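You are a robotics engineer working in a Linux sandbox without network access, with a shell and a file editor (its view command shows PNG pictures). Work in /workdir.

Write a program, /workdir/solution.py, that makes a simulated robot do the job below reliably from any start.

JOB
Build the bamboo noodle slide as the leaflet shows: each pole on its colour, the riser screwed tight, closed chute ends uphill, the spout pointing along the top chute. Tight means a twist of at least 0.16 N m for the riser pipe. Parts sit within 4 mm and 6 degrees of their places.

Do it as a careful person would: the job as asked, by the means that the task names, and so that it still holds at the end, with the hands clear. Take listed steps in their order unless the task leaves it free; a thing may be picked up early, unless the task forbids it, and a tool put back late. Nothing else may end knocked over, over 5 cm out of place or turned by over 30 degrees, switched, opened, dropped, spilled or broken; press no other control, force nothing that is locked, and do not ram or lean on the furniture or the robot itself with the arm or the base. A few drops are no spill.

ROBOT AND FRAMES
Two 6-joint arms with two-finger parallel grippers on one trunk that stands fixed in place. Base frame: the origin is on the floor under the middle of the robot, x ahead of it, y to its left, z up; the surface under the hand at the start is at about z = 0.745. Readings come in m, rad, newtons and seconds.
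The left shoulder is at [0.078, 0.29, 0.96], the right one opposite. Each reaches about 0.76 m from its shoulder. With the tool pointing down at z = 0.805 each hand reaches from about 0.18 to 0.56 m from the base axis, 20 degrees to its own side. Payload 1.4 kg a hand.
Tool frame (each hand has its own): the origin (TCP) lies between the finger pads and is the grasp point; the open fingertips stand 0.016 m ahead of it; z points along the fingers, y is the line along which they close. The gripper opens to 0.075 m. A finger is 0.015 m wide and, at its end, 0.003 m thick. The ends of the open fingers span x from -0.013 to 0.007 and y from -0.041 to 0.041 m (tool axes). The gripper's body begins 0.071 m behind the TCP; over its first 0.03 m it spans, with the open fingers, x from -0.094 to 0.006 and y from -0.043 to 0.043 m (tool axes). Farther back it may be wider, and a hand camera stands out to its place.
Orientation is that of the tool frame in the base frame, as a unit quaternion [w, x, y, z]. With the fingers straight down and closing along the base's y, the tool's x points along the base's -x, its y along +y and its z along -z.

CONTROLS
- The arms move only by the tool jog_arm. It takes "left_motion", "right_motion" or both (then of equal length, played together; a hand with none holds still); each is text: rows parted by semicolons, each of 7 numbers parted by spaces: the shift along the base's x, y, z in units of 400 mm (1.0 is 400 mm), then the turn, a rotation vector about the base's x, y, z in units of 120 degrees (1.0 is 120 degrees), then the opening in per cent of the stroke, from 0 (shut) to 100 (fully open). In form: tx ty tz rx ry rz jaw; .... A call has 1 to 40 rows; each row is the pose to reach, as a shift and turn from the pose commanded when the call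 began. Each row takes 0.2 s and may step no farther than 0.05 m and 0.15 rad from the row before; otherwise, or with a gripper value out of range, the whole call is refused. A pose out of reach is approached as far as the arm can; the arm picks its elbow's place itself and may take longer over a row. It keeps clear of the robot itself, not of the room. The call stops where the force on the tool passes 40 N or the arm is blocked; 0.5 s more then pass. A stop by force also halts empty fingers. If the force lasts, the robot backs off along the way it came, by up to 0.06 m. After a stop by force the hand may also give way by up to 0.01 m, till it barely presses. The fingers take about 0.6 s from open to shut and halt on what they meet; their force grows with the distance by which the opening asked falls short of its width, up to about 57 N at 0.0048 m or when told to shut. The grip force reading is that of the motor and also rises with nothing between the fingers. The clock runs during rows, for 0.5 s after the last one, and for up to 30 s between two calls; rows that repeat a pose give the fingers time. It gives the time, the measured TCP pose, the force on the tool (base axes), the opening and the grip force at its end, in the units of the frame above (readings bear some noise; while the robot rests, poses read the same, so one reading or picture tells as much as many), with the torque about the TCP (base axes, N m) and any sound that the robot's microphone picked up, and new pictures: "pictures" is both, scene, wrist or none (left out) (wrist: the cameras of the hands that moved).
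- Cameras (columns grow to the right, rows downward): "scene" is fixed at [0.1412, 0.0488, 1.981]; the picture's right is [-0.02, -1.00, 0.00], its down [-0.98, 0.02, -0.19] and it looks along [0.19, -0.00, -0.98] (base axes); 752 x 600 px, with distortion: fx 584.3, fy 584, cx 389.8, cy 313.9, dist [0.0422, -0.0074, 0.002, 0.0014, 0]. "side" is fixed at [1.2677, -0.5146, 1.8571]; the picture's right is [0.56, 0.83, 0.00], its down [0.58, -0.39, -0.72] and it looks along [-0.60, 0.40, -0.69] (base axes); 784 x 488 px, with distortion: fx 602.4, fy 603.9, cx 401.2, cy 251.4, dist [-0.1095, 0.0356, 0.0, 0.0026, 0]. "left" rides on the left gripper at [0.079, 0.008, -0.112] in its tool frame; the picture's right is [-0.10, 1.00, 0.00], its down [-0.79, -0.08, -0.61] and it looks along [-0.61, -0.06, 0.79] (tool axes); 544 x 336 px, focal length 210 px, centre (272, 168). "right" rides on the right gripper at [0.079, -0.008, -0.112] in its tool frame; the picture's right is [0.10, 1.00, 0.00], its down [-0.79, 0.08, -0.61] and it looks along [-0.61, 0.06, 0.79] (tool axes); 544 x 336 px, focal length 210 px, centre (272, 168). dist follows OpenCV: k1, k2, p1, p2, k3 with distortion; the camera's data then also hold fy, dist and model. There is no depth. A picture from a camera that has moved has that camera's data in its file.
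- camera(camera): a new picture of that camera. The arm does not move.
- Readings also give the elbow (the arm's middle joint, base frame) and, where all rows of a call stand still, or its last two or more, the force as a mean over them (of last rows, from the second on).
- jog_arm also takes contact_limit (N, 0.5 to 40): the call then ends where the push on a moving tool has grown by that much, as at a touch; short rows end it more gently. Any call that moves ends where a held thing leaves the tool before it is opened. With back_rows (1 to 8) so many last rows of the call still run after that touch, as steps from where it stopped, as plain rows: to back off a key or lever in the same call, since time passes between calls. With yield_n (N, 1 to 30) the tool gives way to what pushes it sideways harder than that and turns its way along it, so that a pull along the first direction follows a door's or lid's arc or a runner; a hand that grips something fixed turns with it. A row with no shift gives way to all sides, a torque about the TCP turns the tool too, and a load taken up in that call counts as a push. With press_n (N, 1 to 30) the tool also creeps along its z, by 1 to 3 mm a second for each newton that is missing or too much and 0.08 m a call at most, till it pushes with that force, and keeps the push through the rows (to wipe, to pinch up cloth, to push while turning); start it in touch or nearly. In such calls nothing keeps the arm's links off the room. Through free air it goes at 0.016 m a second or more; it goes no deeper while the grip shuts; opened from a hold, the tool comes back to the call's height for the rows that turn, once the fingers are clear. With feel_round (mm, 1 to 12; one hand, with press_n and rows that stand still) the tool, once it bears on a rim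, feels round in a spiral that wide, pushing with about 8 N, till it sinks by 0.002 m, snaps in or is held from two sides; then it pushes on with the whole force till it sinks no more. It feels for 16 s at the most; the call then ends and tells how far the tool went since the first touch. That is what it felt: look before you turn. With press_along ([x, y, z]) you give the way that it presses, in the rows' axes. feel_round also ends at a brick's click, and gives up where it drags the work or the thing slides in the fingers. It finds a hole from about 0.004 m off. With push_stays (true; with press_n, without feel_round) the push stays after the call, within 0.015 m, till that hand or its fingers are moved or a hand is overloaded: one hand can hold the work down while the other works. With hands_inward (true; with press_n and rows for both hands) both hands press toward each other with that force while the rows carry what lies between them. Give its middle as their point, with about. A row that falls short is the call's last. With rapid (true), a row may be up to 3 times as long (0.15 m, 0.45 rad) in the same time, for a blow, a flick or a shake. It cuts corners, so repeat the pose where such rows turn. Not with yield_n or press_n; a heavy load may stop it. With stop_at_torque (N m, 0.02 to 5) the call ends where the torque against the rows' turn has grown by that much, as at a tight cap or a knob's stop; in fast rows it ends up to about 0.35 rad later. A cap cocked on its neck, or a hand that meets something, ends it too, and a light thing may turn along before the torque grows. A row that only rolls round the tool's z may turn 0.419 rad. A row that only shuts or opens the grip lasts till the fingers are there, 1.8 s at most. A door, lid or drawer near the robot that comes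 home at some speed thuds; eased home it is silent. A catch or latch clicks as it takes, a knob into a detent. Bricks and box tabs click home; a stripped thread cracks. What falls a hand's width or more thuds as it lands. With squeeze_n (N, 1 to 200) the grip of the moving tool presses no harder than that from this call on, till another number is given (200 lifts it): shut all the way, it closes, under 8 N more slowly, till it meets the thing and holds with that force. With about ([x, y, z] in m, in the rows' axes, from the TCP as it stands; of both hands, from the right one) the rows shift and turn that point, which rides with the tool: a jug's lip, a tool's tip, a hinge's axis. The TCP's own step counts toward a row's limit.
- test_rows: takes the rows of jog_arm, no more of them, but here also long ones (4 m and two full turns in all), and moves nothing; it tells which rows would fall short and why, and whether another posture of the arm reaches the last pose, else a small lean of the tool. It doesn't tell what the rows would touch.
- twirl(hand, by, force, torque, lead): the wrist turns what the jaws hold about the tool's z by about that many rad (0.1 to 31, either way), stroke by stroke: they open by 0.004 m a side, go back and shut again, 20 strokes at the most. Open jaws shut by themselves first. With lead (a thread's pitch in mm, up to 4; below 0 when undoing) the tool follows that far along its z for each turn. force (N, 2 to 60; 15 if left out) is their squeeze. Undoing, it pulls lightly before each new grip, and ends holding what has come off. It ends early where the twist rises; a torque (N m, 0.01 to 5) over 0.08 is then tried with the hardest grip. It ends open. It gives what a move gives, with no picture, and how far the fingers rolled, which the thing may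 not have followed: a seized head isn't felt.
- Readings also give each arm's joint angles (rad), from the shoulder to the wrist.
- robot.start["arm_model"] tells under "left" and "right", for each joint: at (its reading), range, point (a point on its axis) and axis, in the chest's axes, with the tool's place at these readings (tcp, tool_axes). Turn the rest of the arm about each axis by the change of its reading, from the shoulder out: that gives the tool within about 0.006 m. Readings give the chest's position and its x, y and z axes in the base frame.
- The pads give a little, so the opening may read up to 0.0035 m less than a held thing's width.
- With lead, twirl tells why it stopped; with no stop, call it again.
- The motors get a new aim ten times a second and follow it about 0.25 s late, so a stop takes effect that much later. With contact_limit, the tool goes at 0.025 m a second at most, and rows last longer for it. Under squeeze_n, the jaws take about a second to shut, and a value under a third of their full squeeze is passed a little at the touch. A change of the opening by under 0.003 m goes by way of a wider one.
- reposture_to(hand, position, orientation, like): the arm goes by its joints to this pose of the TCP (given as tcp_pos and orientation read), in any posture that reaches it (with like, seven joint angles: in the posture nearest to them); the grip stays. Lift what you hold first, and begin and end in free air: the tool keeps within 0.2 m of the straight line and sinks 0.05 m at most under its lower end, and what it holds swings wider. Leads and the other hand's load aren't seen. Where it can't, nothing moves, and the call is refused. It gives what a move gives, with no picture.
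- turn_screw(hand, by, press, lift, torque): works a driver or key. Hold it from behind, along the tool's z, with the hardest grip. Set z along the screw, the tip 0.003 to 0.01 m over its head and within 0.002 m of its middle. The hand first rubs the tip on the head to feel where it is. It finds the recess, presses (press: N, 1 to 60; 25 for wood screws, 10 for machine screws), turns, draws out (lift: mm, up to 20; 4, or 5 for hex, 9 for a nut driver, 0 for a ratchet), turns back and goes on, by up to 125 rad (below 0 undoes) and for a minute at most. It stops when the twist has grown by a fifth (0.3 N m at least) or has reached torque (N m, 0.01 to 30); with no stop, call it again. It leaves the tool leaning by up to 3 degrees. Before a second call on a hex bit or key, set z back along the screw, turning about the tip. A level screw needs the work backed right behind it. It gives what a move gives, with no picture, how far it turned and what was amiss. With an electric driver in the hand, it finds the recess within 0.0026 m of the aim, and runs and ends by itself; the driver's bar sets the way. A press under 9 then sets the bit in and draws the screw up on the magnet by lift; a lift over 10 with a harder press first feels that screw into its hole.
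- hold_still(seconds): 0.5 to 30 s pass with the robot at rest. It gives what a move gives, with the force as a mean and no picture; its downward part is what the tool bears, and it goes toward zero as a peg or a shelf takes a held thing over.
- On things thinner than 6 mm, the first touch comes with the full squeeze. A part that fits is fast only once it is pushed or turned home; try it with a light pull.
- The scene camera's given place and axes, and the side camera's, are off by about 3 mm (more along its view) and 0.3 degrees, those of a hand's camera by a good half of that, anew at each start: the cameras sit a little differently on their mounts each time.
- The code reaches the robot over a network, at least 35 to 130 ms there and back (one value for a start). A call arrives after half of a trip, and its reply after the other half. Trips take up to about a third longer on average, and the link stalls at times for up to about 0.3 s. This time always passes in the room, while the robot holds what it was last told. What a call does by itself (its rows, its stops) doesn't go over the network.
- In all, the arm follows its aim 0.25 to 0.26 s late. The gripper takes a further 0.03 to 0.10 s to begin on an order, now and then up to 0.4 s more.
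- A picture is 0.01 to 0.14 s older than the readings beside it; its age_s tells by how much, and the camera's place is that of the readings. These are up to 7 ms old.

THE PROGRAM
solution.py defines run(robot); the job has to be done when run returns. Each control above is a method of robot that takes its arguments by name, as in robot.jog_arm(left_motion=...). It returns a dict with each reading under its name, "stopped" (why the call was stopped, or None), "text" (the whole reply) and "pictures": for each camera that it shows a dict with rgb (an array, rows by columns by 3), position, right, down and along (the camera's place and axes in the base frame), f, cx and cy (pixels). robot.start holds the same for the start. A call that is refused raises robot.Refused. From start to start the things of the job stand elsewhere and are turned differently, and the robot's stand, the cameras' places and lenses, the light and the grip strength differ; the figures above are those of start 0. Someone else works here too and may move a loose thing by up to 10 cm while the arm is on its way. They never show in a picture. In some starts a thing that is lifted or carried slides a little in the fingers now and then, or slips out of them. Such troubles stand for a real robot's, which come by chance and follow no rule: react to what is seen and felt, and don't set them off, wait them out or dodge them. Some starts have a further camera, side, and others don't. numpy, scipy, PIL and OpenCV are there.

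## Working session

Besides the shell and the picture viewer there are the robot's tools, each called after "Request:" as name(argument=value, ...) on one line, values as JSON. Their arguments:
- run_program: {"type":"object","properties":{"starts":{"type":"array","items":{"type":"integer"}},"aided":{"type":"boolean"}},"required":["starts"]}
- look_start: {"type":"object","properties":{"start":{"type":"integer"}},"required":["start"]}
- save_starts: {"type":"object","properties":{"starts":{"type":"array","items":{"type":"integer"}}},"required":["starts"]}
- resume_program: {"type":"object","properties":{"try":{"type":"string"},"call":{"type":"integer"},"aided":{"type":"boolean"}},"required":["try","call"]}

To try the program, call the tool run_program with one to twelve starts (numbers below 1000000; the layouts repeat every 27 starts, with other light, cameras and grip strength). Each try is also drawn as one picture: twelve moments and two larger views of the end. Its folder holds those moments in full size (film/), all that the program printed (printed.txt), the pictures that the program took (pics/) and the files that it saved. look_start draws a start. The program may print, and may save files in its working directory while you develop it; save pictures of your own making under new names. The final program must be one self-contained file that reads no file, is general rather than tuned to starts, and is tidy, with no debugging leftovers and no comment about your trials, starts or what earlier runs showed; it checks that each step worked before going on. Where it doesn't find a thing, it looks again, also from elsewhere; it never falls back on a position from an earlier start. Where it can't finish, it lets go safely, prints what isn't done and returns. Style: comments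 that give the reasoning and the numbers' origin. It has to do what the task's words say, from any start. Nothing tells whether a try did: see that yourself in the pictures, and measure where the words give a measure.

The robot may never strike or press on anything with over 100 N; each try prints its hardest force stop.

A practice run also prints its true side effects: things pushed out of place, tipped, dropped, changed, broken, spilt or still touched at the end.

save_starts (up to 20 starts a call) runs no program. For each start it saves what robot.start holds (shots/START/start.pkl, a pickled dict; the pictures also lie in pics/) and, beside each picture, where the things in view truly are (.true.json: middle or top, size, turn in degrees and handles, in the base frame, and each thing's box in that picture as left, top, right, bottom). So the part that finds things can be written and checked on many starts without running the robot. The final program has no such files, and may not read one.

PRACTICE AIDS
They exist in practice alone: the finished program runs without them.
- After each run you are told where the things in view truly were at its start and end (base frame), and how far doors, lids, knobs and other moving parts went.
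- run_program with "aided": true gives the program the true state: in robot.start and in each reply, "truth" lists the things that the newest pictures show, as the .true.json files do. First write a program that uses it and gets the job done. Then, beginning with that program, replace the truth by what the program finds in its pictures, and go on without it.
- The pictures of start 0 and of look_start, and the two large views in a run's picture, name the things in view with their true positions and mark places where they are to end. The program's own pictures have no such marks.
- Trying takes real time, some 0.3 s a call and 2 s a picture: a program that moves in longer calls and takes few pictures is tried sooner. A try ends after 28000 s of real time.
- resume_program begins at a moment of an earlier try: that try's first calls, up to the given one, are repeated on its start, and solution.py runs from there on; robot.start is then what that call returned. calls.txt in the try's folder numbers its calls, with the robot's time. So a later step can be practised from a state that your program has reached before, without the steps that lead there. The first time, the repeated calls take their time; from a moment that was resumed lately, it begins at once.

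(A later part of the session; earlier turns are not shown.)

```bash
cd /workdir; cat m/30_belief.py m/50_world.py
```

```text
# ------------------------------------------------------------------------------------------ belief

class Belief:
    """The joint covariance of all small errors; each node keeps its own best values."""

    def __init__(self):
        self.P = np.zeros((0, 0))
        self.nodes = []

    def enrol(self, node, covariance):
        n, k = len(self.P), len(covariance)
        self.P = np.pad(self.P, (0, k))
        self.P[n:, n:] = covariance
        self.nodes.append(node)
        return slice(n, n + k)

    def correct(self, step):
        for node in self.nodes:
            node.correct(step[node.index])


class Body:
    """A thing or a camera, with its pose T in its parent's frame (None: the base frame)."""

    def __init__(self, belief, name, kind=None):
        self.belief, self.name, self.kind = belief, name, kind
        self.index = belief.enrol(self, np.zeros((6, 6)))
        self.parent, self.T = None, None       # T is None as long as the thing is not found
        self.site = None                       # the site that it was put into
        self.lost_at = None                    # where it went missing, till it has been searched for there
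        self.ends_seen = 0.0                   # for a chute: the evidence for which end is the closed one

    def put(self, parent, T, covariance):
        """Starts afresh from this pose in the base frame; the covariance is in the body's frame."""
        self.parent, self.T = parent, T if parent is None else inv(parent.pose()) @ T
        P = self.belief.P
        P[self.index, :] = P[:, self.index] = 0
        P[self.index, self.index] = covariance

    def lay(self, T, slide, swing):
        """Starts afresh from a pose in which it lies on a level surface."""
        self.put(None, T, np.zeros((6, 6)))
        self.loosen(self.lying(slide, swing))

    def lose(self):
        self.lost_at = self.middle()
        self.parent = self.T = self.site = None

    def loosen(self, covariance):
        self.belief.P[self.index, self.index] += covariance

    def correct(self, step):
        if self.T is not None and step.any():
            self.T = self.T @ twist(step * [1, 1, 1, 1, 1, self.kind is None or self.kind.period > 0])

    def pose(self):
        return self.T if self.parent is None else self.parent.pose() @ self.T

    def middle(self):
        return apply(self.pose(), self.kind.shape.middle)

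    def root(self):
        """The lowest of the things that it is stacked on."""
        return self.parent.root() if isinstance(self.parent, Body) and self.T is not None else self

    def on_root(self):
        return np.eye(4) if self.root() is self else self.parent.on_root() @ self.T

    def jacobian(self):
        """How the state moves the body, as a twist about the base frame's origin."""
        J = np.zeros((6, len(self.belief.P))) if self.parent is None else self.parent.jacobian()
        J[:, self.index] += adjoint(self.pose())
        return J

    def own(self, covariance, frame):
        """A covariance about the given frame, expressed in the body's own."""
        A = adjoint(inv(self.pose()) @ frame)
        return A @ covariance @ A.T

    def lying(self, slide, swing):
        """Covariance of a thing that rests on a level surface."""
        return self.own(spread(slide, slide, 0.0003, 0.004, 0.004, swing), shift(*self.middle()))

    def wobble(self):
        """Covariance of what a touch does to it: a part rocks in its seat, the board slides."""
        return spread(0.0005, 0.0005, 0.0001, 0.008, 0.008, 0.0) if self.parent else self.lying(0.0005, 0.002)


# --------------------------------------------------------------------------------------------- arm

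# The chain of robot.start["arm_model"]: each joint's axis and its place on the link before.
AXES = (2, 1, 1, 1, 0, 2)
LINKS = [shift(), shift(0.02), shift(z=0.264), shift(-0.06, 0, 0.245), shift(z=0.074), shift()]
TOOL = shift(0.044, 0, 0.1663)
LOWEST = np.array([-2.58, -1.5359, 0.0349, -1.5359, -1.5359, -2.0595])
HIGHEST = np.array([2.58, 2.0595, 3.0543, 1.5359, 1.5359, 2.0595])
STIFFNESS = np.array([80, 80, 80, 10, 10, 10])          # N m per rad: the torque read over the lag

# A finger is a slim pyramid with its flat front at x = 0.007: z, x of its back edge, thickness.
FINGER = np.array([(-0.066, -0.09, 0.024), (-0.056, -0.065, 0.025), (-0.04, -0.043, 0.0187),
                   (-0.022, -0.031, 0.0109), (-0.004, -0.02, 0.0052), (0.008, -0.0107, 0.0036),
                   (0.0141, -0.0045, 0.0021)])

# The rest of the arm as rods (link, from, to, radius); link 6 is the tool.
RODS = [(2, (0, -0.015, 0), (0, 0.015, 0), 0.05), (2, (-0.06, 0, 0.02), (-0.06, 0, 0.24), 0.04),
        (3, (0, 0, 0), (0, 0, 0.04), 0.044), (3, (-0.07, 0, 0.074), (0, 0, 0.074), 0.038),
        (6, (-0.044, 0, -0.16), (-0.044, 0, -0.1), 0.034), (6, (-0.01, 0, -0.115), (0.07, 0, -0.118), 0.009),
        (6, (0.083, 0, -0.118), (0.088, 0, -0.122), 0.02)]
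UPPER_ARM = (1, (0, 0, -0.06), (0, 0, 0.264), 0.048)


def finger_shape(side):
    rings = [[(0.007, 0, z), (0.007, side * t, z), (back, side * 0.002, z), (back, 0, z)][::side]
             for z, back, t in FINGER]
    return Shape(loft(rings, ["robot"] * len(FINGER), ["robot"] * 2))


def finger_balls():
    """Balls of the finger on the +y side when the jaws are shut."""
    balls = []
    for z in (0.0135, 0.007, 0.0, -0.009, -0.019, -0.031, -0.044, -0.058):
        back, thick = (np.interp(z, FINGER[:, 0], FINGER[:, k]) for k in (1, 2))
        for share in (0.0, 1.0) if z > 0.005 else (0.0, 0.5, 1.0):
            r = max(thick * (1 - 0.6 * share) / 2, 0.0022)
            balls.append(((0.007 - r) * (1 - share) + (back + r) * share, r, z, r))
    return np.array(balls)


FINGER_SHAPES = {side: finger_shape(side) for side in (1, -1)}
FINGER_BALLS = finger_balls()
# The palm, and the fingers' slide along its back edge, which is what comes lowest on a tilted hand.
PALM_BALLS = np.vstack([[(x, y, -0.081, 0.016) for x in np.linspace(-0.08, -0.008, 4) for y in (-0.034, -0.012, 0.012, 0.034)],
                        beads((-0.092, -0.036, -0.066), (-0.092, 0.036, -0.066), 0.01)])
PALM_SHAPE = Shape(box((-0.09, -0.043, -0.1), (0.011, 0.043, -0.066), "robot"))
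ROD_SHAPES = [(link, Shape(moved(along(a, b), rod(r, -math.dist(a, b) / 2 - r, math.dist(a, b) / 2 + r, "robot", 8))))
              for link, a, b, r in RODS + [UPPER_ARM]]


def hand_balls(opening):
    """The hand in the tool frame; the fingers come first."""
    finger = FINGER_BALLS + [0, opening / 2, 0, 0]
    return np.vstack([finger, finger * [1, -1, 1, 1], PALM_BALLS] + [beads(*r[1:]) for r in RODS if r[0] == 6])


def weight_torques(q):
    """Rough torque of the arm's own weight on each joint; it bends the arm a little."""
    a2, a3, a4 = np.moveaxis(np.cumsum(q[..., 1:4], -1), -1, 0)
    t4 = np.sin(a4) * (0.92 + 0.47 * np.cos(q[..., 4]))
    t3 = t4 + 4.4 * np.sin(a3) - 1.25 * np.cos(a3)
    return np.stack([0 * t3, t3 + 7.4 * np.sin(a2), t3, t4, 0.47 * np.sin(q[..., 4]) * np.cos(a4), 0 * t3], -1)


class Arm:
    """One arm: the readings q, and how the true joints differ from them."""

    OFFSET, FLEX, PLAY, SLOP, BASE = (slice(k, k + 6) for k in range(0, 30, 6))
    SLOP_SIGMA = np.array([0.0016, 0.001, 0.001, 0.002, 0.002, 0.002])

    def __init__(self, belief, name):
        self.belief, self.name = belief, name
        self.side = 1 if name == "left" else -1
        self.shoulder = shift(0.06, 0.3 * self.side, 0.96)
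        # The hand is said to be off by 2 to 6 degrees, most of which sits in the light wrist joints.
        self.errors = np.zeros(30)
        self.errors[self.FLEX] = 0, 0.0006, 0.0005, 0.008, 0.01, 0
        self.errors[self.PLAY] = -0.0007, 0, 0, 0, -0.0011, -0.0017
        self.index = belief.enrol(self, spread(
            (0.012, 0.012, 0.015, 0.04, 0.04, 0.04), (0, 0.0003, 0.0003, 0.004, 0.005, 0),
            (0.001, 0, 0, 0.0007, 0.001, 0.001), self.SLOP_SIGMA, [0.005] * 3, [0.007] * 3))
        self.q, self.lean = None, np.zeros(6)   # lean: the side of its play that each joint lies on
        self.width, self.force, self.moment = STROKE, np.zeros(3), np.zeros(3)
        self.aimed, self.opening = None, STROKE     # the readings and the opening last asked for
        self.load, self.grip = None, None

    def chain(self, q):
        frames, T = [], self.shoulder
        for j, (axis, link) in enumerate(zip(AXES, LINKS)):
            T = T @ link @ turn(axis, q[..., j])
            frames.append(T)
        return np.stack(frames + [T @ TOOL], -3)

    def as_read(self, q):
        return self.chain(q)[..., 6, :, :]

    def base(self):
        return self.shoulder @ twist(self.errors[self.BASE]) @ inv(self.shoulder)

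    def bend(self, q):
        e = self.errors
        return e[self.OFFSET] + e[self.FLEX] * weight_torques(q) + e[self.PLAY] * self.lean + e[self.SLOP]

    def links(self, q):
        return self.base() @ self.chain(q + self.bend(q))

    def pose(self):
        return self.links(self.q)[6]

    def solve(self, T, margin=0.04):
        """Readings that truly bring the tool to T, and whether they keep off the joints' stops."""
        T = inv(self.base() @ self.shoulder) @ T @ inv(TOOL)
        w = T[..., :3, 3]
        q1 = np.arctan2(w[..., 1], w[..., 0])
        M = turn(2, -q1) @ T
        pitch = wrap(np.arctan2(M[..., 0, 2], M[..., 2, 2]) - PI / 2) + PI / 2
        r, z = M[..., 0, 3] - 0.02 - 0.074 * np.sin(pitch), w[..., 2] - 0.074 * np.cos(pitch)
        upper, fore, crank = 0.264, math.hypot(0.06, 0.245), math.atan2(0.06, 0.245)
        cosine = (r * r + z * z - upper ** 2 - fore ** 2) / (2 * upper * fore)
        elbow = np.arccos(np.clip(cosine, -1, 1))
        q2 = np.arctan2(r, z) - np.arctan2(fore * np.sin(elbow), upper + fore * np.cos(elbow))
        q = np.stack([q1, q2, elbow + crank, pitch - q2 - elbow - crank,
                      -np.arcsin(np.clip(M[..., 1, 2], -1, 1)), np.arctan2(M[..., 1, 0], M[..., 1, 1])], -1)
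        q = q - self.bend(q - self.bend(q))
        return q, (q[..., 2] > crank + 0.15 + 3 * margin) & (elbow > 0) & (self.slack(q) > margin) & (M[..., 0, 3] > 0.065)

    @staticmethod
    def slack(q):
        return np.minimum(q - LOWEST, HIGHEST - q).min(-1)

    def screws(self, frames):
        """Twist about the base frame's origin that each joint causes."""
        axes = np.array([frames[j][:3, axis] for j, axis in enumerate(AXES)])
        return np.c_[np.cross(frames[:6, :3, 3], axes), axes].T

    def give(self, q, force):
        """How far the command has to lead the joints for the tool to push with this force."""
        frames = self.chain(q)
        return force @ (adjoint(shift(*-frames[6][:3, 3])) @ self.screws(frames))[:3] / STIFFNESS

    def jacobian(self):
        S = self.screws(self.links(self.q))
        J = np.zeros((6, len(self.belief.P)))
        J[:, self.index] = np.hstack([S, S * weight_torques(self.q), S * self.lean, S, adjoint(self.shoulder)])
        return J

    def correct(self, step):
        self.errors += step

    def read(self, reply):
        j, s = reply[self.name + "_joint angles"], -self.side
        q = np.array([s * j[0], j[1], j[3], j[4], s * (j[5] - PI / 2), s * j[6]])
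        # Angles come rounded to 1 mrad, the tool's place to 0.1 mm: the latter sharpens the former.
        frames = self.chain(q)
        J = (adjoint(shift(*-frames[6][:3, 3])) @ self.screws(frames))[:3]
        q += J.T @ np.linalg.solve(J @ J.T + 0.01 * np.eye(3), reply[self.name + "_tcp_pos"] - frames[6][:3, 3])
        if self.q is None:
            self.aimed = q
        elif np.abs(q - self.q).max() > 0.0015:
            # What the model leaves out changes as the joints travel, so it is forgotten bit by bit.
            self.lean = np.clip(self.lean + (q - self.q) / 0.01, -1, 1)
            keep = np.exp(-np.abs(q - self.q) / 0.3 - np.abs(q - self.q).max() / 0.6 - 0.02)
            k, P = np.arange(self.index.start, self.index.stop)[self.SLOP], self.belief.P
            self.errors[self.SLOP] *= keep
            P[k, :] *= keep[:, None]
            P[:, k] *= keep
            P[k, k] += (1 - keep ** 2) * self.SLOP_SIGMA ** 2
        self.q, self.width = q, reply[self.name + "_gripper_width"]
        self.force = np.array(reply.get(self.name + "_mean force", reply[self.name + "_wrist_force"]))
        self.moment = np.array(reply[self.name + "_moment"])

    def fingers(self):
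        return [(FINGER_SHAPES[s], self.pose() @ shift(y=s * self.width / 2)) for s in (1, -1)]

    def hull(self, with_camera):
        frames = self.links(self.q)
        shapes = ROD_SHAPES if with_camera else ROD_SHAPES[:-3] + ROD_SHAPES[-1:]
        return [(PALM_SHAPE, frames[6])] + [(shape, frames[link]) for link, shape in shapes]


# ------------------------------------------------------------------------------------------- world

BENCH_SHAPE = Shape(box((0.15, -0.7, 0.7), (0.85, 1.0, TABLE_Z), "bench"))
SHELF = (-0.2, -0.44, 0.796), (0.166, 0.44, 0.858)      # the arms stand on it; it overhangs the bench
SHELF_SHAPE = Shape(box(*SHELF, "robot"))


class World:
    """The robot and the things around it, as far as they are known."""

    def __init__(self, start):
        self.belief = belief = Belief()
        self.arms = [Arm(belief, "left"), Arm(belief, "right")]
        self.read(start)
        self.surveying = True
        self.cameras = {}
        for name, picture in start["pictures"].items():
            camera = self.cameras[name] = Body(belief, name)
            camera.grey, camera.greys, camera.looks = None, [], 0
            arm = {a.name: a for a in self.arms}.get(name)
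            if arm:
                mount = inv(arm.as_read(arm.q)) @ given_pose(picture)
                camera.put(arm, arm.pose() @ mount, spread([0.002] * 3, [0.003] * 3))
                arm.camera = camera
            else:
                camera.put(None, given_pose(picture), spread(0.003, 0.003, 0.005, [0.004] * 3))
        self.board, self.rack, self.leaflet, self.riser, self.tub, self.strainer, self.spout = (
            Body(belief, name, kind()) for name, kind in (
                ("board", board_kind), ("rack", rack_kind), ("leaflet", leaflet_kind), ("riser", riser_kind),
                ("tub", tub_kind), ("strainer", strainer_kind), ("spout", spout_kind)))
        self.poles = {c: Body(belief, c + " pole", pole_kind(c)) for c in PEGS}
        self.chutes = {s: Body(belief, s + " chute", chute_kind(s)) for s in CHUTE_LONG}
        self.forks = [Body(belief, "fork", fork_kind()) for _ in PEGS]
        self.things = [self.board, self.rack, self.leaflet, self.riser, self.tub, self.strainer, self.spout,
                       *self.poles.values(), *self.chutes.values(), *self.forks]
        for name, pipe in {**self.poles, "riser": self.riser}.items():
            pipe.parent, pipe.T = self.rack, shift(*RACK_SLOTS[name], RACK_THICK)
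            pipe.loosen(spread(0.0007, 0.0007, 0.0003, 0.008, 0.008, 0))

    def read(self, reply):
        for arm in self.arms:
            arm.read(reply)

    def other(self, arm):
        return self.arms[arm is self.arms[0]]

    def known(self, but=()):
        return [b for b in self.things if b.root().T is not None and b not in but]

    def robot_shapes(self, camera):
        fingers = [f for arm in self.arms for f in arm.fingers()]
        return fingers + [s for arm in self.arms for s in arm.hull(arm is not camera.parent)]

    def rays(self, view, first):
        return Rays(view, first + view.robot + [(BENCH_SHAPE, np.eye(4)), (SHELF_SHAPE, np.eye(4))])

    def scenery(self, but=()):
        return [(b.kind.shape, b.pose()) for b in self.known(but)]

    def balance(self, view):
        """Learns the camera's colour for the bench: the commonest near-grey where it should be."""
        bare = self.rays(view, self.scenery()).image(6)[1] == BENCH
        L = np.log(cv2.blur(view.rgb, (3, 3))[::6, ::6][bare] + 4)
        chroma, middle = -np.diff(L), np.zeros(2)
        for width in (0.22, 0.12, 0.07):
            near = (norm(chroma - middle) < width) & (L[:, 1] > 3.6) & (L[:, 1] < 5.2)
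            if near.sum() < 30:
                break
            middle = np.median(chroma[near], 0)
        else:
            level = np.percentile(L[near, 1], 60)
            view.camera.greys.append((near.sum(), level + middle[0], level, level - middle[1]))
        greys = np.array(view.camera.greys or [(1, 4.4, 4.4, 4.4)])
        view.camera.grey = np.average(greys[:, 1:], 0, greys[:, 0]).astype(np.float32)

    def view(self, name, picture):
        view = View(picture, self.cameras[name])
        view.robot, view.camera.lens = self.robot_shapes(view.camera), view
        if len(view.camera.greys) < 8:
            self.balance(view)
        return view

    def observe(self, view):
        """Corrects the whole belief by a picture of the present moment."""
        camera, belief, bodies = view.camera, self.belief, self.known()
        taken = np.zeros(len(belief.P))
        camera.looks += 1
        reach, doubted = 30, set()
        for last in (False, False, False, True):
            view.T, view.robot = camera.pose(), self.robot_shapes(camera)
            shapes = self.scenery()
            rays = self.rays(view, shapes)
            nodes = list(enumerate(bodies))
            if camera.parent and camera.looks <= 4:
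                # Its own fingers show how a hand's camera sits on its mount.
                first = len(bodies) + 2 * self.arms.index(camera.parent)
                nodes += [(first, camera.parent), (first + 1, camera.parent)]
            pairs = [(node, Trace(rays, i, *(shapes + view.robot)[i])) for i, node in nodes if node not in doubted]
            pairs = [(node, trace) for node, trace in pairs if trace.count >= 8]
            if not pairs:
                return view
            back, moves = adjoint(inv(view.T)), camera.jacobian()
            step, loss, ys = align([t for _, t in pairs], [back @ (node.jacobian() - moves) for node, _ in pairs],
                                   belief.P, taken, reach)
            belief.correct(step - taken)
            taken = step
            widest = max(trace.reach for _, trace in pairs)
            reach = max(2, widest / 3)
            for (node, trace), y in zip(pairs, ys):
                hits, count = trace.confirmed(y)
                view.seen[node] = hits, count
            failed = {node for node, _ in pairs if node in bodies and view.seen[node][0] < 0.3 * view.seen[node][1]}
            if widest < 4:
                if not failed:
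                    break
                doubted |= failed
        belief.P -= loss
        belief.P = (belief.P + belief.P.T) / 2
        view.T = camera.pose()
        return view

    def foresee(self, arm, q, bodies, A):
        """The variance of A times the state that would be left after a look from this posture."""
        camera, known, P = arm.camera, self.known(), self.belief.P
        now, arm.q = arm.q, q
        view = copy.copy(camera.lens)
        view.T, view.robot = camera.pose(), self.robot_shapes(camera)
        rays, moves = self.rays(view, self.scenery()), camera.jacobian()
        arm.q = now
        for body in bodies:
            trace = Trace(rays, known.index(body), body.kind.shape, body.pose())
            if trace.count >= 8:
                JP = np.pad(adjoint(inv(view.T)) @ (body.jacobian() - moves), ((0, 1), (0, 0)))
                S, JP = JP @ P @ JP.T + trace.floor, JP @ P
                H = (trace.J.T * trace.weight * trace.telling / 2) @ trace.J
                P = P - JP.T @ np.linalg.solve(np.eye(7) + H @ S, H) @ JP
        return np.trace(A @ P @ A.T)
```

```bash
cd /workdir; cat m/40_sight.py m/65_find.py
```

```text
# ------------------------------------------------------------------------------------------- sight

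COLOUR_TABLE = np.array([c or (0, 0, 99, 99, -99, 99) for c in COLOURS.values()], np.float32)


def likeness(tint, paint):
    """How well colours fit materials, from 0 to 1; dark pixels are noisier and get more room."""
    c = COLOUR_TABLE[paint]
    grain = 0.0006 * np.exp(-2 * tint[..., 2])
    off = np.maximum(np.maximum(c[..., 4] - tint[..., 2], tint[..., 2] - c[..., 5]), 0) / 0.15
    d2 = ((tint[..., 0] - c[..., 0]) ** 2 / (c[..., 2] ** 2 + grain)
          + (tint[..., 1] - c[..., 1]) ** 2 / (c[..., 3] ** 2 + 2 * grain) + off ** 2)
    return 1 / (1 + (d2 / 4) ** 2)


def sample(image, uv):
    flat = uv.reshape(-1, 2).astype(np.float32)
    rows = np.pad(flat, ((0, 1024 - len(flat) % 1024), (0, 0))).reshape(-1, 1024, 2)
    values = cv2.remap(image, rows, None, cv2.INTER_LINEAR, borderMode=cv2.BORDER_REPLICATE)
    return values.reshape((-1,) + image.shape[2:])[:len(flat)].reshape(uv.shape[:-1] + image.shape[2:])


def given_pose(picture):
    axes = np.array([picture["right"], picture["down"], picture["along"]], float).T
    return pose(Rotation.from_matrix(axes).as_matrix(), picture["position"])


class View:
    """One picture, freed of lens distortion."""

    def __init__(self, picture, camera):
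        self.camera, self.T = camera, camera.pose()
        self.f = np.array([picture["f"], picture.get("fy", picture["f"])], float)
        self.c = np.array([picture["cx"], picture["cy"]], float) - 0.5
        self.rgb = np.asarray(picture["rgb"], np.float32)[:, :, :3].copy()
        self.size = np.array(self.rgb.shape[1::-1])
        if np.any(picture.get("dist")):
            K = np.array([[self.f[0], 0, self.c[0]], [0, self.f[1], self.c[1]], [0, 0, 1]])
            maps = cv2.initUndistortRectifyMap(K, np.array(picture["dist"], float), None, K,
                                               self.rgb.shape[1::-1], cv2.CV_32FC1)
            self.rgb = cv2.remap(self.rgb, *maps, cv2.INTER_CUBIC).clip(0, 255)
        self.robot = []                        # the robot's own shapes as they stood
        self.seen = {}                         # for each thing: edge points confirmed, and expected

    def pixels(self, P):
        return P[..., :2] / np.maximum(P[..., 2:], 1e-3) * self.f + self.c

    def shows(self, P, border=3):
        uv = self.pixels(P)
        return (P[..., 2] > 0.02) & (uv > border).all(-1) & (uv < self.size - 1 - border).all(-1)

    def tint(self, rgb):
        L = np.log(rgb + 4) - self.camera.grey
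        return np.stack([L[..., 0] - L[..., 1], L[..., 1] - L[..., 2], L[..., 1]], -1)


class Rays:
    """Tells what lies behind a pixel, given shapes and their poses in the base frame."""

    def __init__(self, view, things):
        self.view, back = view, inv(view.T)
        triangles, paint, owner = [], [], []
        for i, (shape, T) in enumerate(things):
            T = back @ T
            facing = shape.normals @ inv(T)[:3, 3] > shape.levels
            triangles.append(apply(T, shape.points)[shape.faces[facing]])
            paint.append(shape.paint[facing])
            owner.append(np.full(facing.sum(), i))
        t = np.vstack(triangles)
        uv = t[..., :2] / np.maximum(t[..., 2:], 1e-4) * view.f + view.c
        lo, hi = uv.min(1), uv.max(1)
        k = (t[..., 2].max(1) > 0.02) & (hi > 0).all(1) & (lo < view.size - 1).all(1)
        t, self.paint, self.owner = t[k], np.concatenate(paint)[k], np.concatenate(owner)[k]
        self.lo, self.hi = lo[k].astype(np.float32), hi[k].astype(np.float32)
        self.walls = np.cross(t[:, [1, 2, 0]], t[:, [2, 0, 1]])
        self.volume = (t[:, 0] * self.walls[:, 0]).sum(1)

    def nearest(self, uv, i, j):
        """Depth, material and owner at the pixels, trying pixel i with triangle j."""
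        depth, paint, owner = np.full(len(uv), 9.0), np.full(len(uv), ANY), np.full(len(uv), -1)
        ray = np.c_[(uv - self.view.c) / self.view.f, np.ones(len(uv))]
        w = np.einsum("nab,nb->na", self.walls[j], ray[i])
        inside = (w.max(1) <= 0) & (w.sum(1) < 0)
        z = self.volume[j[inside]] / w[inside].sum(1)
        order = np.argsort(-z)
        i, j = i[inside][order], j[inside][order]
        depth[i], paint[i], owner[i] = z[order], self.paint[j], self.owner[j]
        return depth, paint, owner

    def at(self, uv):
        k = np.flatnonzero((self.hi >= uv.min(0)).all(1) & (self.lo <= uv.max(0)).all(1))
        u, v = uv.astype(np.float32).T[:, :, None]
        i, j = np.nonzero((u >= self.lo[k, 0]) & (u <= self.hi[k, 0]) & (v >= self.lo[k, 1]) & (v <= self.hi[k, 1]))
        return self.nearest(uv, i, k[j])

    def image(self, step):
        """The same for every step-th pixel of the whole picture."""
        w, h = (self.view.size + step - 1) // step
        lo = np.ceil(self.lo / step).clip(0, [w, h]).astype(int)
        span = np.maximum(np.floor(self.hi / step).clip(-1, [w - 1, h - 1]).astype(int) - lo + 1, 0)
        count = span.prod(1)
        j = np.repeat(np.arange(len(lo)), count)
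        row, column = np.divmod(np.arange(len(j)) - (np.cumsum(count) - count)[j], span[j, 0])
        v, u = grid(np.arange(h), np.arange(w))
        found = self.nearest(np.c_[u, v] * float(step), (lo[j, 1] + row) * w + lo[j, 0] + column, j)
        return [a.reshape(h, w) for a in found]


class Trace:
    """The visible edges of one shape in one view, and the picture's edges that may be theirs.

    Its seven unknowns are the shape's twist in the camera's frame and a swelling of its outline,
    which bloom and blur cause and which must not pass for a change of distance."""

    SPACING = 3.0

    def __init__(self, rays, me, shape, T):
        self.view = view = rays.view
        T = inv(view.T) @ T
        facing = (shape.normals @ inv(T)[:3, 3] > shape.levels)[shape.sides]
        ends = apply(T, shape.points)[shape.edges[(facing[:, 0] != facing[:, 1]) | (facing[:, 0] & shape.sharp)]]
        a, b = ends[:, 0], ends[:, 1]
        steps = norm(np.cross(a, b)) / np.maximum((a[:, 2] + b[:, 2]) / 2, 0.04) ** 2 * view.f[0] / self.SPACING
        steps = np.minimum(steps, 150) * (np.maximum(a[:, 2], b[:, 2]) > 0.02)
        total = np.cumsum(steps)
        marks = np.arange(0.5, steps.sum())
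        k = np.searchsorted(total, marks)
        P = b[k] + (a[k] - b[k]) * ((total[k] - marks) / steps[k])[:, None]
        inside = view.shows(P)
        P, k = P[inside], k[inside]
        self.count = len(P)
        if not self.count:
            return
        uv = view.pixels(P)
        n = unit(view.pixels(P + 1e-4 * unit(b[k] - a[k])) - uv)[:, ::-1] * [-1, 1]
        beside = uv + n * np.array([-0.15, 0.15, -1.6, 1.6])[:, None, None]
        depth, paint, owner = (x.reshape(4, -1) for x in rays.at(beside.reshape(-1, 2)))
        mine = owner == me
        masked = (paint == ROBOT) & ~mine & (depth < P[:, 2] + 0.01)
        ok = (depth[:2].min(0) > P[:, 2] - 0.0015) & mine[:2].any(0) & ~masked.any(0)
        P, self.uv, self.n, self.paint, mine = P[ok], uv[ok], n[ok], paint[2:, ok], mine[:, ok]
        self.count = len(P)
        if not self.count:
            return
        # A crease between faces of one colour may be lit alike on both sides: its lack proves nothing.
        self.telling = self.paint[0] != self.paint[1]
        g = np.c_[self.n * view.f / P[:, 2:], -(self.n * view.f * P[:, :2]).sum(1) / P[:, 2] ** 2]
        self.J = np.c_[g, np.cross(P, g), mine[0] * 1.0 - mine[1]]
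        # Noise of half a pixel, and the models are good to about half a millimetre.
        self.weight = np.where(self.telling, 1, 0.4) / (0.5 ** 2 + (0.0005 * view.f[0] / P[:, 2]) ** 2)
        # What all edges of a thing share does not average out.
        middle = P.mean(0)
        A = adjoint(shift(*middle))
        self.floor = np.diag([0.0] * 6 + [0.25 ** 2])
        self.floor[:6, :6] = A @ spread([0.0002 + 0.12 * middle[2] / view.f[0]] * 3, [0.0015] * 3) @ A.T

    def scan(self, reach):
        """Finds the three best edges across each point that have the right colours on both sides."""
        self.reach = reach
        t = np.arange(-2 * math.ceil(reach) - 5, 2 * math.ceil(reach) + 6) / 2
        line = self.uv[:, None] + self.n[:, None] * t[:, None]
        aside = self.n[:, None, ::-1] * [1, -1]
        colour = sum(sample(self.view.rgb, line + aside * s) for s in (-1, 0, 1)) / 3
        slope = norm(colour[:, 5:-3] - colour[:, 3:-5])
        before, here, after = slope[:, :-2], slope[:, 1:-1], slope[:, 2:]
        tint = self.view.tint(colour)
        fit = ((0.08 + 0.92 * likeness(tint[:, 1:-9], self.paint[0][:, None]))
               * (0.08 + 0.92 * likeness(tint[:, 9:-1], self.paint[1][:, None])))
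        sharp = np.clip((here / (colour[:, 5:-5].mean(2) + 25) - 0.03) / 0.13, 0, 1)
        score = sharp * fit * ((here >= before) & (here > after))
        best = np.argsort(-score * np.exp(-(t[5:-5] / reach) ** 2 / 2), 1)[:, :3]
        offset = t[5:-5] + 0.25 * (before - after) / np.minimum(before - 2 * here + after, -1e-6)
        self.score = np.take_along_axis(score, best, 1)
        self.offset = np.take_along_axis(offset, best, 1).clip(-99, 99)

    def equations(self, y, blur):
        pull = self.score / (1 + ((self.offset - (self.J @ y)[:, None]) / blur) ** 2) ** 2
        target = (pull * self.offset).sum(1) / (pull.sum(1) + 1e-9)
        weighted = self.J.T * (pull.max(1) * self.weight / max(1, blur))
        return weighted @ self.J, weighted @ target

    def hits(self, moves):
        """From 0 to 1, whether each point lies on an edge once it is moved by so many pixels."""
        close = np.exp(-((self.offset - moves[..., None]) / 1.3) ** 2)
        return (np.minimum(2.5 * self.score, 1) * close).max(-1) * self.telling

    def confirmed(self, y):
        """How many points that ought to show as edges do, and how many there are."""
        return self.hits(self.J @ y).sum(), self.telling.sum()


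def align(traces, jacobians, P, taken, reach):
    """One round of fitting: from the prior covariance P and the step taken so far to the whole step.

    Returns that step, the loss of covariance, and each trace's own seven unknowns."""
    A = np.vstack([np.pad(J, ((0, 1), (0, 0))) for J in jacobians])
    blocks = [slice(k, k + 7) for k in range(0, len(A), 7)]
    S = A @ P @ A.T
    for trace, b in zip(traces, blocks):
        S[b, b] += trace.floor
        doubt = np.sqrt(((trace.J @ S[b, b]) * trace.J).sum(1).mean())
        trace.scan(np.clip(2.5 * doubt + 1, 2, reach))
    before, y, H, g = A @ taken, np.zeros(len(A)), np.zeros_like(S), np.zeros(len(A))
    for share in (0.6, 0.45, 0.33, 0.24, 0.17, 0.12, 0.1):
        for trace, b in zip(traces, blocks):
            H[b, b], g[b] = trace.equations(y[b], max(share * trace.reach, 0.9))
        M = np.eye(len(A)) + H @ S
        k = np.linalg.solve(M, g + H @ before)
        y = S @ k - before
    AP = A @ P
    return AP.T @ k, AP.T @ np.linalg.solve(M, H) @ AP, [y[b] for b in blocks]


# ----------------------------------------------------------------------------------------- finding

BENCH_AREA = (0.16, -0.68), (0.82, 0.76)


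def around(point, reach=0.14):
    """The part of the bench that a thing may have got to; a bystander moves it by 10 cm at most."""
    return np.maximum(point[:2] - reach, BENCH_AREA[0]), np.minimum(point[:2] + reach, BENCH_AREA[1])


def main_paints(shape):
    return tuple(m for m in set(shape.paint) if shape.areas[shape.paint == m].sum() > 0.2 * shape.areas.sum())


class Clue:
    """What a picture shows that the known things do not explain."""

    def __init__(self, world, view, but):
        self.view, self.step = view, 2
        self.scenery = world.scenery(but)
        self.depth, paint, _ = (a.astype(np.float32) for a in world.rays(view, self.scenery).image(self.step))
        self.tint = view.tint(view.rgb[::self.step, ::self.step])
        known = paint > ROBOT
        self.explained = np.maximum(likeness(self.tint, paint.astype(int)) * known, 0.25).astype(np.float32)
        # Paper is nearly as grey as the bench; its print tells it apart.
        light = self.tint[..., 2]
        busy = cv2.blur(np.minimum(np.abs(light - cv2.blur(light, (3, 3))) / 0.06, 1), (7, 7))
        other = cv2.dilate(((paint > BENCH) | (light > 0.9)).astype(np.uint8), np.ones((5, 5)))
        self.gains = {MATERIAL["paper"]: np.where(other, np.float32(-0.2), busy - 0.3)}

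    def gain(self, paint):
        if paint not in self.gains:
            self.gains[paint] = cv2.GaussianBlur(likeness(self.tint, paint) - self.explained, (3, 3), 0.6)
        return self.gains[paint]

    def hint(self, paints, points):
        """The best gain of these materials at or next to the points."""
        if paints not in self.gains:
            self.gains[paints] = cv2.dilate(np.max([self.gain(m) for m in paints], 0), np.ones((3, 3)))
        P = apply(inv(self.view.T), points)
        return sample(self.gains[paints], self.view.pixels(P) / self.step) * self.view.shows(P)

    def cover(self, shape, poses, count):
        """For each pose: how much better the picture is explained with the shape there, and how much
        of it is in sight. Both count as 1 for a shape that is fully seen and large enough."""
        points, normals, paint, area = shape.scatter(count)
        T = inv(self.view.T) @ poses
        P = apply(T, points)
        facing = -((normals @ np.swapaxes(T[:, :3, :3], 1, 2)) * P).sum(-1)
        pixels = np.maximum(facing, 0) * area * self.view.f[0] ** 2 / np.maximum(P[..., 2], 0.05) ** 3
        uv = self.view.pixels(P) / self.step
        weight = pixels / (pixels.sum(1, keepdims=True) + 200)
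        weight *= self.view.shows(P) & (sample(self.depth, np.round(uv)) > P[..., 2] - 0.012)
        gain = np.zeros(weight.shape)
        for m in set(paint):
            gain[:, paint == m] = sample(self.gain(m), uv[:, paint == m])
        return (weight * gain).sum(1), weight.sum(1)


def outlines(world, shape, T, others, views):
    """The traces of a shape at the pose T, each with the pixels that a twist of the shape moves it by."""
    traces = [Trace(world.rays(view, [(shape, T)] + others), 0, shape, T) for view in views]
    return [(t, t.J[:, :6] @ adjoint(inv(t.view.T) @ T)) for t in traces if t.count >= 8]


def fit(world, shape, clues, T, covariance):
    """Moves a shape onto the edges of the pictures: its pose and the counts of Trace.confirmed."""
    taken, counts = np.zeros(6), np.zeros(2)
    for width, reach in ((1, None), (0.4, None), (0, 4), (0, 2.5)):
        at = T @ twist(taken)
        traces = [Trace(world.rays(c.view, [(shape, at)] + c.scenery), 0, shape, at) for c in clues]
        traces = [t for t in traces if t.count >= 8]
        if not traces:
            break
        jacobians = [adjoint(inv(t.view.T) @ at) for t in traces]
        if reach is None:
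            # Many poses are tried at first, so that a nearer but wrong edge does not catch the fit.
            steps = np.random.default_rng(0).multivariate_normal(0 * taken, width ** 2 * covariance, 800, method="eigh")
            votes = np.zeros(len(steps))
            for trace, J in zip(traces, jacobians):
                moves = (steps @ (trace.J[:, :6] @ J).T).astype(np.float32)
                trace.scan(np.clip(2.5 * moves.std() + 1, 2, 25))
                k = slice(None, None, trace.count // 120 + 1)
                miss = (trace.offset[k] - moves[:, k, None]) / (1 + trace.reach / 12)
                votes += (trace.score[k] / (1 + miss ** 2)).max(-1).mean(-1) * trace.count ** 0.5
            T = at @ twist(steps[votes.argmax()])
            continue
        for trace in traces:
            trace.floor[3:6, 3:6] += np.eye(3) * (0.5 / trace.view.f[0]) ** 2
        taken, _, ys = align(traces, jacobians, covariance, taken, reach)
        counts = np.sum([t.confirmed(y) for t, y in zip(traces, ys)], 0)
    return T @ twist(taken), counts


# A pose, with the shares of the shape's surface and of its edges that the pictures bear out.
Find = namedtuple("Find", "T merit cover edges")
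NOTHING = Find(None, 0.0, 0.0, 0.0)


def convincing(found, edges=0.45):
    return found.cover > 0.08 and found.edges > edges


def search(world, body, views, rests=None, area=BENCH_AREA, yaws=None):
    """The pose, flat on the bench within the area, that explains the pictures best.

    Colours pick a few places out of a grid of all places and turns; edges then decide."""
    kind, clues = body.kind, [Clue(world, view, [body]) for view in views]
    shape = Shape(*(moved(b.on_root(), piece) for b in world.things if b.root() is body for piece in b.kind.pieces))
    others = [s for b in world.known([body]) for s in placed(b.kind.solids, b.pose())]
    step = np.clip(shape.radius / 5, 0.007, 0.018)
    places = np.c_[tuple(grid(*(np.arange(a, b, step) for a, b in zip(*area))))]
    paints, ring, guesses = main_paints(shape), wreath(1.4 * shape.radius, TABLE_Z, 0, 12)[:, :3], []

    def surround(clue, x):
        """The same colour all round a place tells of something larger, such as a wooden table."""
        return np.maximum(clue.hint(paints, np.c_[x[:, :2], 0 * x[:, 0]][:, None] + ring), 0).mean(1)

    for rest in rests or kind.rests[:1]:
        middle = apply(rest, shape.middle)
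        period = 2 * PI if abs(rest[2, 2]) < 0.5 else kind.period
        swing = min(1.3 * step / shape.radius, 0.3) if period else 0.0

        def poses(x):
            return (shift(x[:, 0], x[:, 1], level_under(world, x[:, :2], [body])) @ turn(2, x[:, 2])
                    @ shift(-middle[0], -middle[1]) @ rest)

        def score(x, count):
            covers = [np.hstack([c.cover(shape, poses(part), count) for part in np.array_split(x, len(x) // 3000 + 1)]) for c in clues]
            return sum(gain - sight * surround(c, x) for c, (gain, sight) in zip(clues, covers))

        # Only places where some picture has the right colour are worth turning the shape at.
        spots = np.c_[places, level_under(world, places, [body]) + middle[2]]
        hint = sum(c.hint(paints, spots) - surround(c, places) for c in clues)
        k = np.argsort(-hint)[:1500]
        i, yaw = grid(k[hint[k] > 0.1], np.arange(*(yaws or (0, period - 1e-6)), swing) if period else [0.0])
        if not len(i):
            continue
        x = np.c_[places[i], yaw]
        x = x[np.argsort(-score(x, 60))[:800]]
        x = x[unlike(x, 2 * step, 2 * swing)[:24]]
        for size in (0.6, 0.3):
            moves = np.unique(np.c_[tuple(grid(*[(-1, 0, 1)] * 3))] * [step, step, swing] * size, axis=0)
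            tried = x[:, None] + moves
            scores = score(tried.reshape(-1, 3), 160).reshape(len(x), -1)
            x = tried[np.arange(len(x)), scores.argmax(1)]
        for k in np.argsort(-scores.max(1))[unlike(x[np.argsort(-scores.max(1))], 2 * step, 2 * swing)]:
            T = poses(x[k:k + 1])[0]
            if kind.balls is None or gaps(others, apply(T, kind.balls[:, :3]), kind.balls[:, 3]).min() > -0.014:
                guesses.append((scores[k].max(), T, swing))
    guesses.sort(key=lambda guess: -guess[0])

    def fitted(T, swing):
        A = adjoint(inv(T) @ shift(*apply(T, shape.middle)))
        return judge(world, shape, clues, T, A @ spread([0.7 * step] * 2, 0.0003, 0.003, 0.003, 0.7 * swing) @ A.T), swing

    finds = []
    for k, (value, T, swing) in enumerate(guesses[:16]):
        convinced = any(find.edges > 0.65 for find, _ in finds)
        if value < 0.03 or (convinced and (k >= 6 or value < 0.5 * guesses[0][0])):
            break
        finds.append(fitted(T, swing))
    if not finds:
        return NOTHING
    best, swing = max(finds, key=lambda find: find[0].merit)
    for _ in range(2 if best.edges < 0.8 else 0):
        best = max(best, fitted(best.T, swing)[0], key=lambda find: find.merit)
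    return best


def search_askew(world, body, views, area):
    """The same for a part that may lean on other things or lie on top of them, turned anyhow.

    Random poses that cover a spot of the right colour are improved step by step."""
    shape, clues, rng = body.kind.shape, [Clue(world, view, [body]) for view in views], np.random.default_rng(0)
    solids = FURNITURE[:1] + [s for b in world.known([body]) for s in placed(b.kind.solids, b.pose())]
    skin, scale = shape.scatter(80)[0], np.r_[[0.008] * 3, [min(0.012 / shape.radius, 0.3)] * 3]
    spots = rng.uniform((*area[0], TABLE_Z), (*area[1], 1.06), (100000, 3))
    spots = spots[np.minimum(gaps(solids, spots, 0.0), spots[:, 2] - TABLE_Z) < FAR]
    spots = spots[np.argsort(-sum(clue.hint(main_paints(shape), spots) for clue in clues))[:400]]

    def score(poses):
        """It has to touch something, and may not sink into the bench or the board."""
        points = apply(poses, skin)
        over = points[..., 2] - level_under(world, points[..., :2].reshape(-1, 2)).reshape(len(poses), -1)
        afloat = np.minimum(gaps(solids, points, 0.0), over).min(1)
        return (sum(clue.cover(shape, poses, 80)[0] for clue in clues) / len(clues)
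                - 15 * (np.maximum(afloat - 0.004, 0) + np.maximum(-over.min(1) - 0.002, 0)))

    def jitter(poses, size, count):
        return poses[:, None] @ shift(*shape.middle) @ twist(size * scale * rng.normal(size=(count, 6))) @ shift(*-shape.middle)

    poses = shift(*rng.choice(spots, 12000).T)
    poses[:, :3, :3] = Rotation.from_quat(rng.normal(size=(len(poses), 4))).as_matrix()
    poses = poses @ shift(*-rng.choice(skin, len(poses)).T)
    scores = score(poses)
    for size, keep in ((2, 120), (1.4, 80), (1, 60), (1, 40), (0.7, 40), (0.5, 30), (0.3, 30)):
        best = poses[np.argsort(-scores)[:keep]]
        tried = np.concatenate([best[:, None], jitter(best, size, 30)], 1)
        scores = score(tried.reshape(-1, 4, 4)).reshape(keep, -1)
        poses, scores = tried[np.arange(keep), scores.argmax(1)], scores.max(1)
    A = adjoint(shift(*shape.middle))
    slack = A @ spread(0.5 * scale) @ A.T
    best = max((judge(world, shape, clues, T, slack) for T in poses[np.argsort(-scores)[:10]]), key=lambda found: found.merit)
    return max(best, judge(world, shape, clues, best.T, slack / 2), key=lambda found: found.merit)


def search_fallen(world, body, views, area):
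    """A free pose can be bent to match more edges, so it has to beat a flat one clearly."""
    flat = search(world, body, views, body.kind.rests, area)
    askew = NOTHING if flat.edges > 0.8 else search_askew(world, body, views, area)
    say('  fallen', body.name, flat[1:], askew[1:])
    return askew if askew.merit > 1.15 * flat.merit else flat


def judge(world, shape, clues, T, covariance):
    T, (hits, count) = fit(world, shape, clues, T, covariance)
    gain, sight = np.sum([c.cover(shape, T[None], 300) for c in clues], 0)[:, 0]
    edges = hits / (count + 6)
    return Find(T, max(gain, 0) ** 0.5 * edges ** 2, gain / (sight + 0.15), edges)


def refit(world, body, views, slack):
    """The best pose within the covariance "slack" of the believed one."""
    shape, clues = body.kind.shape, [Clue(world, view, [body]) for view in views]
    poses = body.pose() @ twist(np.random.default_rng(0).multivariate_normal(np.zeros(6), slack, 500, method="eigh"))
    poses = poses[np.argsort(-sum(clue.cover(shape, poses, 200)[0] for clue in clues))[:5]]
    best = max((judge(world, shape, clues, T, slack / 9) for T in [body.pose(), *poses]), key=lambda find: find.merit)
    return max(best, judge(world, shape, clues, best.T, slack / 25), key=lambda find: find.merit)


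def slipped(world, body, views, slack):
    """A pose within the slack at which clearly more edges match than at the believed one, or None.

    A pipe that slides along its axis still matches with its long sides, and these outvote its ends.
    So the directions that the matching edges tell least about are searched one by one."""
    variances, axes = np.linalg.eigh(slack)
    root, told = axes * np.sqrt(np.maximum(variances, 0)), np.zeros((6, 6))
    traces = [(trace, J @ root) for trace, J in outlines(world, body.kind.shape, body.pose(), world.scenery([body]), views)]
    for trace, J in traces:
        trace.scan(np.clip(2 * norm(J).max(), 2, 25))
        told += (J.T * trace.hits(np.zeros(trace.count))) @ J
    steps = (np.linspace(-2, 2, 81)[:, None, None] * np.linalg.eigh(told)[1].T).reshape(-1, 6)
    gains = sum(t.hits(steps @ J.T).sum(1) - t.hits(np.zeros(t.count)).sum() for t, J in traces) + np.zeros(len(steps))
    step, points = twist(root @ steps[gains.argmax()]), body.kind.shape.points
    far = norm(apply(body.kind.like(step, np.eye(4)), points) - points).max() > 0.0025
    # An end that is seen from close by has some twenty points.
    return body.pose() @ step if far and gains.max() > 10 else None


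def unlike(x, distance, angle):
    """Indices of the rows (x, y, turn) that are not close to an earlier one."""
    close = (norm(x[:, None, :2] - x[:, :2]) < distance) & (np.abs(wrap(x[:, None, 2] - x[:, 2])) <= angle)
    return np.flatnonzero(~np.tril(close, -1).any(1))


def find(world, body, views, **how):
    """Searches for a thing that is not yet known and takes it into the world."""
    found = search(world, body, views, **how) if body.T is None else NOTHING
    if convincing(found):
        body.lay(found.T, 0.005, 0.02 + 0.001 / body.kind.shape.radius)
        body.ends_seen = 0.0
    return convincing(found)


def find_all(world, views):
    """Looks for all that is not yet known, large things first, since they explain most."""
    for body in [world.rack, world.tub, world.strainer] + [world.chutes[s] for s in ("long", "medium", "short")] + [world.spout]:
        find(world, body, views)
    for fork in world.forks:
        if fork.T is None and not find(world, fork, views):
            break
    # The leaflet stands behind the board and faces the robot.
    x, y = world.board.T[:2, 3]
    find(world, world.leaflet, views, area=((x + 0.17, y - 0.35), (x + 0.55, y + 0.35)), yaws=(-0.4, 0.4))


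def sort_chutes(world, views):
    """Deals the three lengths out to the chutes that have been found, all at once: with an end in the
    shade a short one passes for a longer one, but then the longer one is left over.

    Tells by how many edge points the best deal leads."""
    chutes = [chute for chute in world.chutes.values() if chute.site is None]
    places, table = [c for c in chutes if c.T is not None], {}

    def support(shape, T, others):
        """Matching edge points less half of all, at the best of a few places along the chute."""
        traces, slides = outlines(world, shape, T, others, views), np.linspace(-0.01, 0.01, 21)
        score = 0 * slides
        for trace, J in traces:
            trace.scan(np.clip(0.01 * np.abs(J[:, 0]).max(), 2, 25))
            score += trace.hits(slides[:, None] * J[:, 0]).sum(1) - trace.telling.sum() / 2
        return score.max(), T @ shift(slides[score.argmax()])

    for place in places:
        for chute in chutes:
            spare = np.ptp(chute.kind.shape.points[:, 0]) - np.ptp(place.kind.shape.points[:, 0])
            table[place, chute] = max((support(chute.kind.shape, place.pose() @ shift(x), world.scenery([place]))
                                       for x in {-spare / 2, 0, spare / 2}), key=lambda result: result[0])
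    deals = [list(zip(places, deal)) for deal in permutations(chutes, len(places))]
    scores = np.array([sum(table[pair][0] for pair in deal) for deal in deals] + [-np.inf])
    changes = [(place, chute, place.ends_seen) for place, chute in deals[scores.argmax()] if place is not chute]
    for place, _, _ in changes:
        place.T = None
    for place, chute, evidence in changes:
        chute.lay(table[place, chute][1], 0.002, 0.005)
        chute.ends_seen = evidence
    return np.ptp(np.sort(scores)[-2:])


def orient(world, chute, view):
    """Turns a chute end for end if the picture says so. The wall at its closed end is browner than
    the cane, by 0.08 or more in log(red / green); half of that parts the two cases."""
    others, cane, wall = world.scenery([chute]), MATERIAL["cane"], MATERIAL["wicker"]
    (_, this, owner), (_, other, _) = (world.rays(view, [(chute.kind.shape, chute.pose() @ turn(2, yaw))] + others).image(1)
                                       for yaw in (0, PI))
    red, this, other = view.tint(view.rgb[owner == 0])[:, 0], this[owner == 0], other[owner == 0]
    plain = red[(this == cane) & (other == cane)]
    for sign, end in ((1, red[(this == wall) & (other == cane)]), (-1, red[(this == cane) & (other == wall)])):
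        if len(plain) > 50 and len(end):
            chute.ends_seen += sign * np.clip((end.mean() - np.median(plain)) / 0.04 - 1, -1, 1) * min(len(end) / 40, 1)
    if chute.ends_seen < 0:
        chute.put(chute.parent, chute.pose() @ turn(2, PI), chute.lying(0.003, 0.015))
        chute.ends_seen *= -1
```

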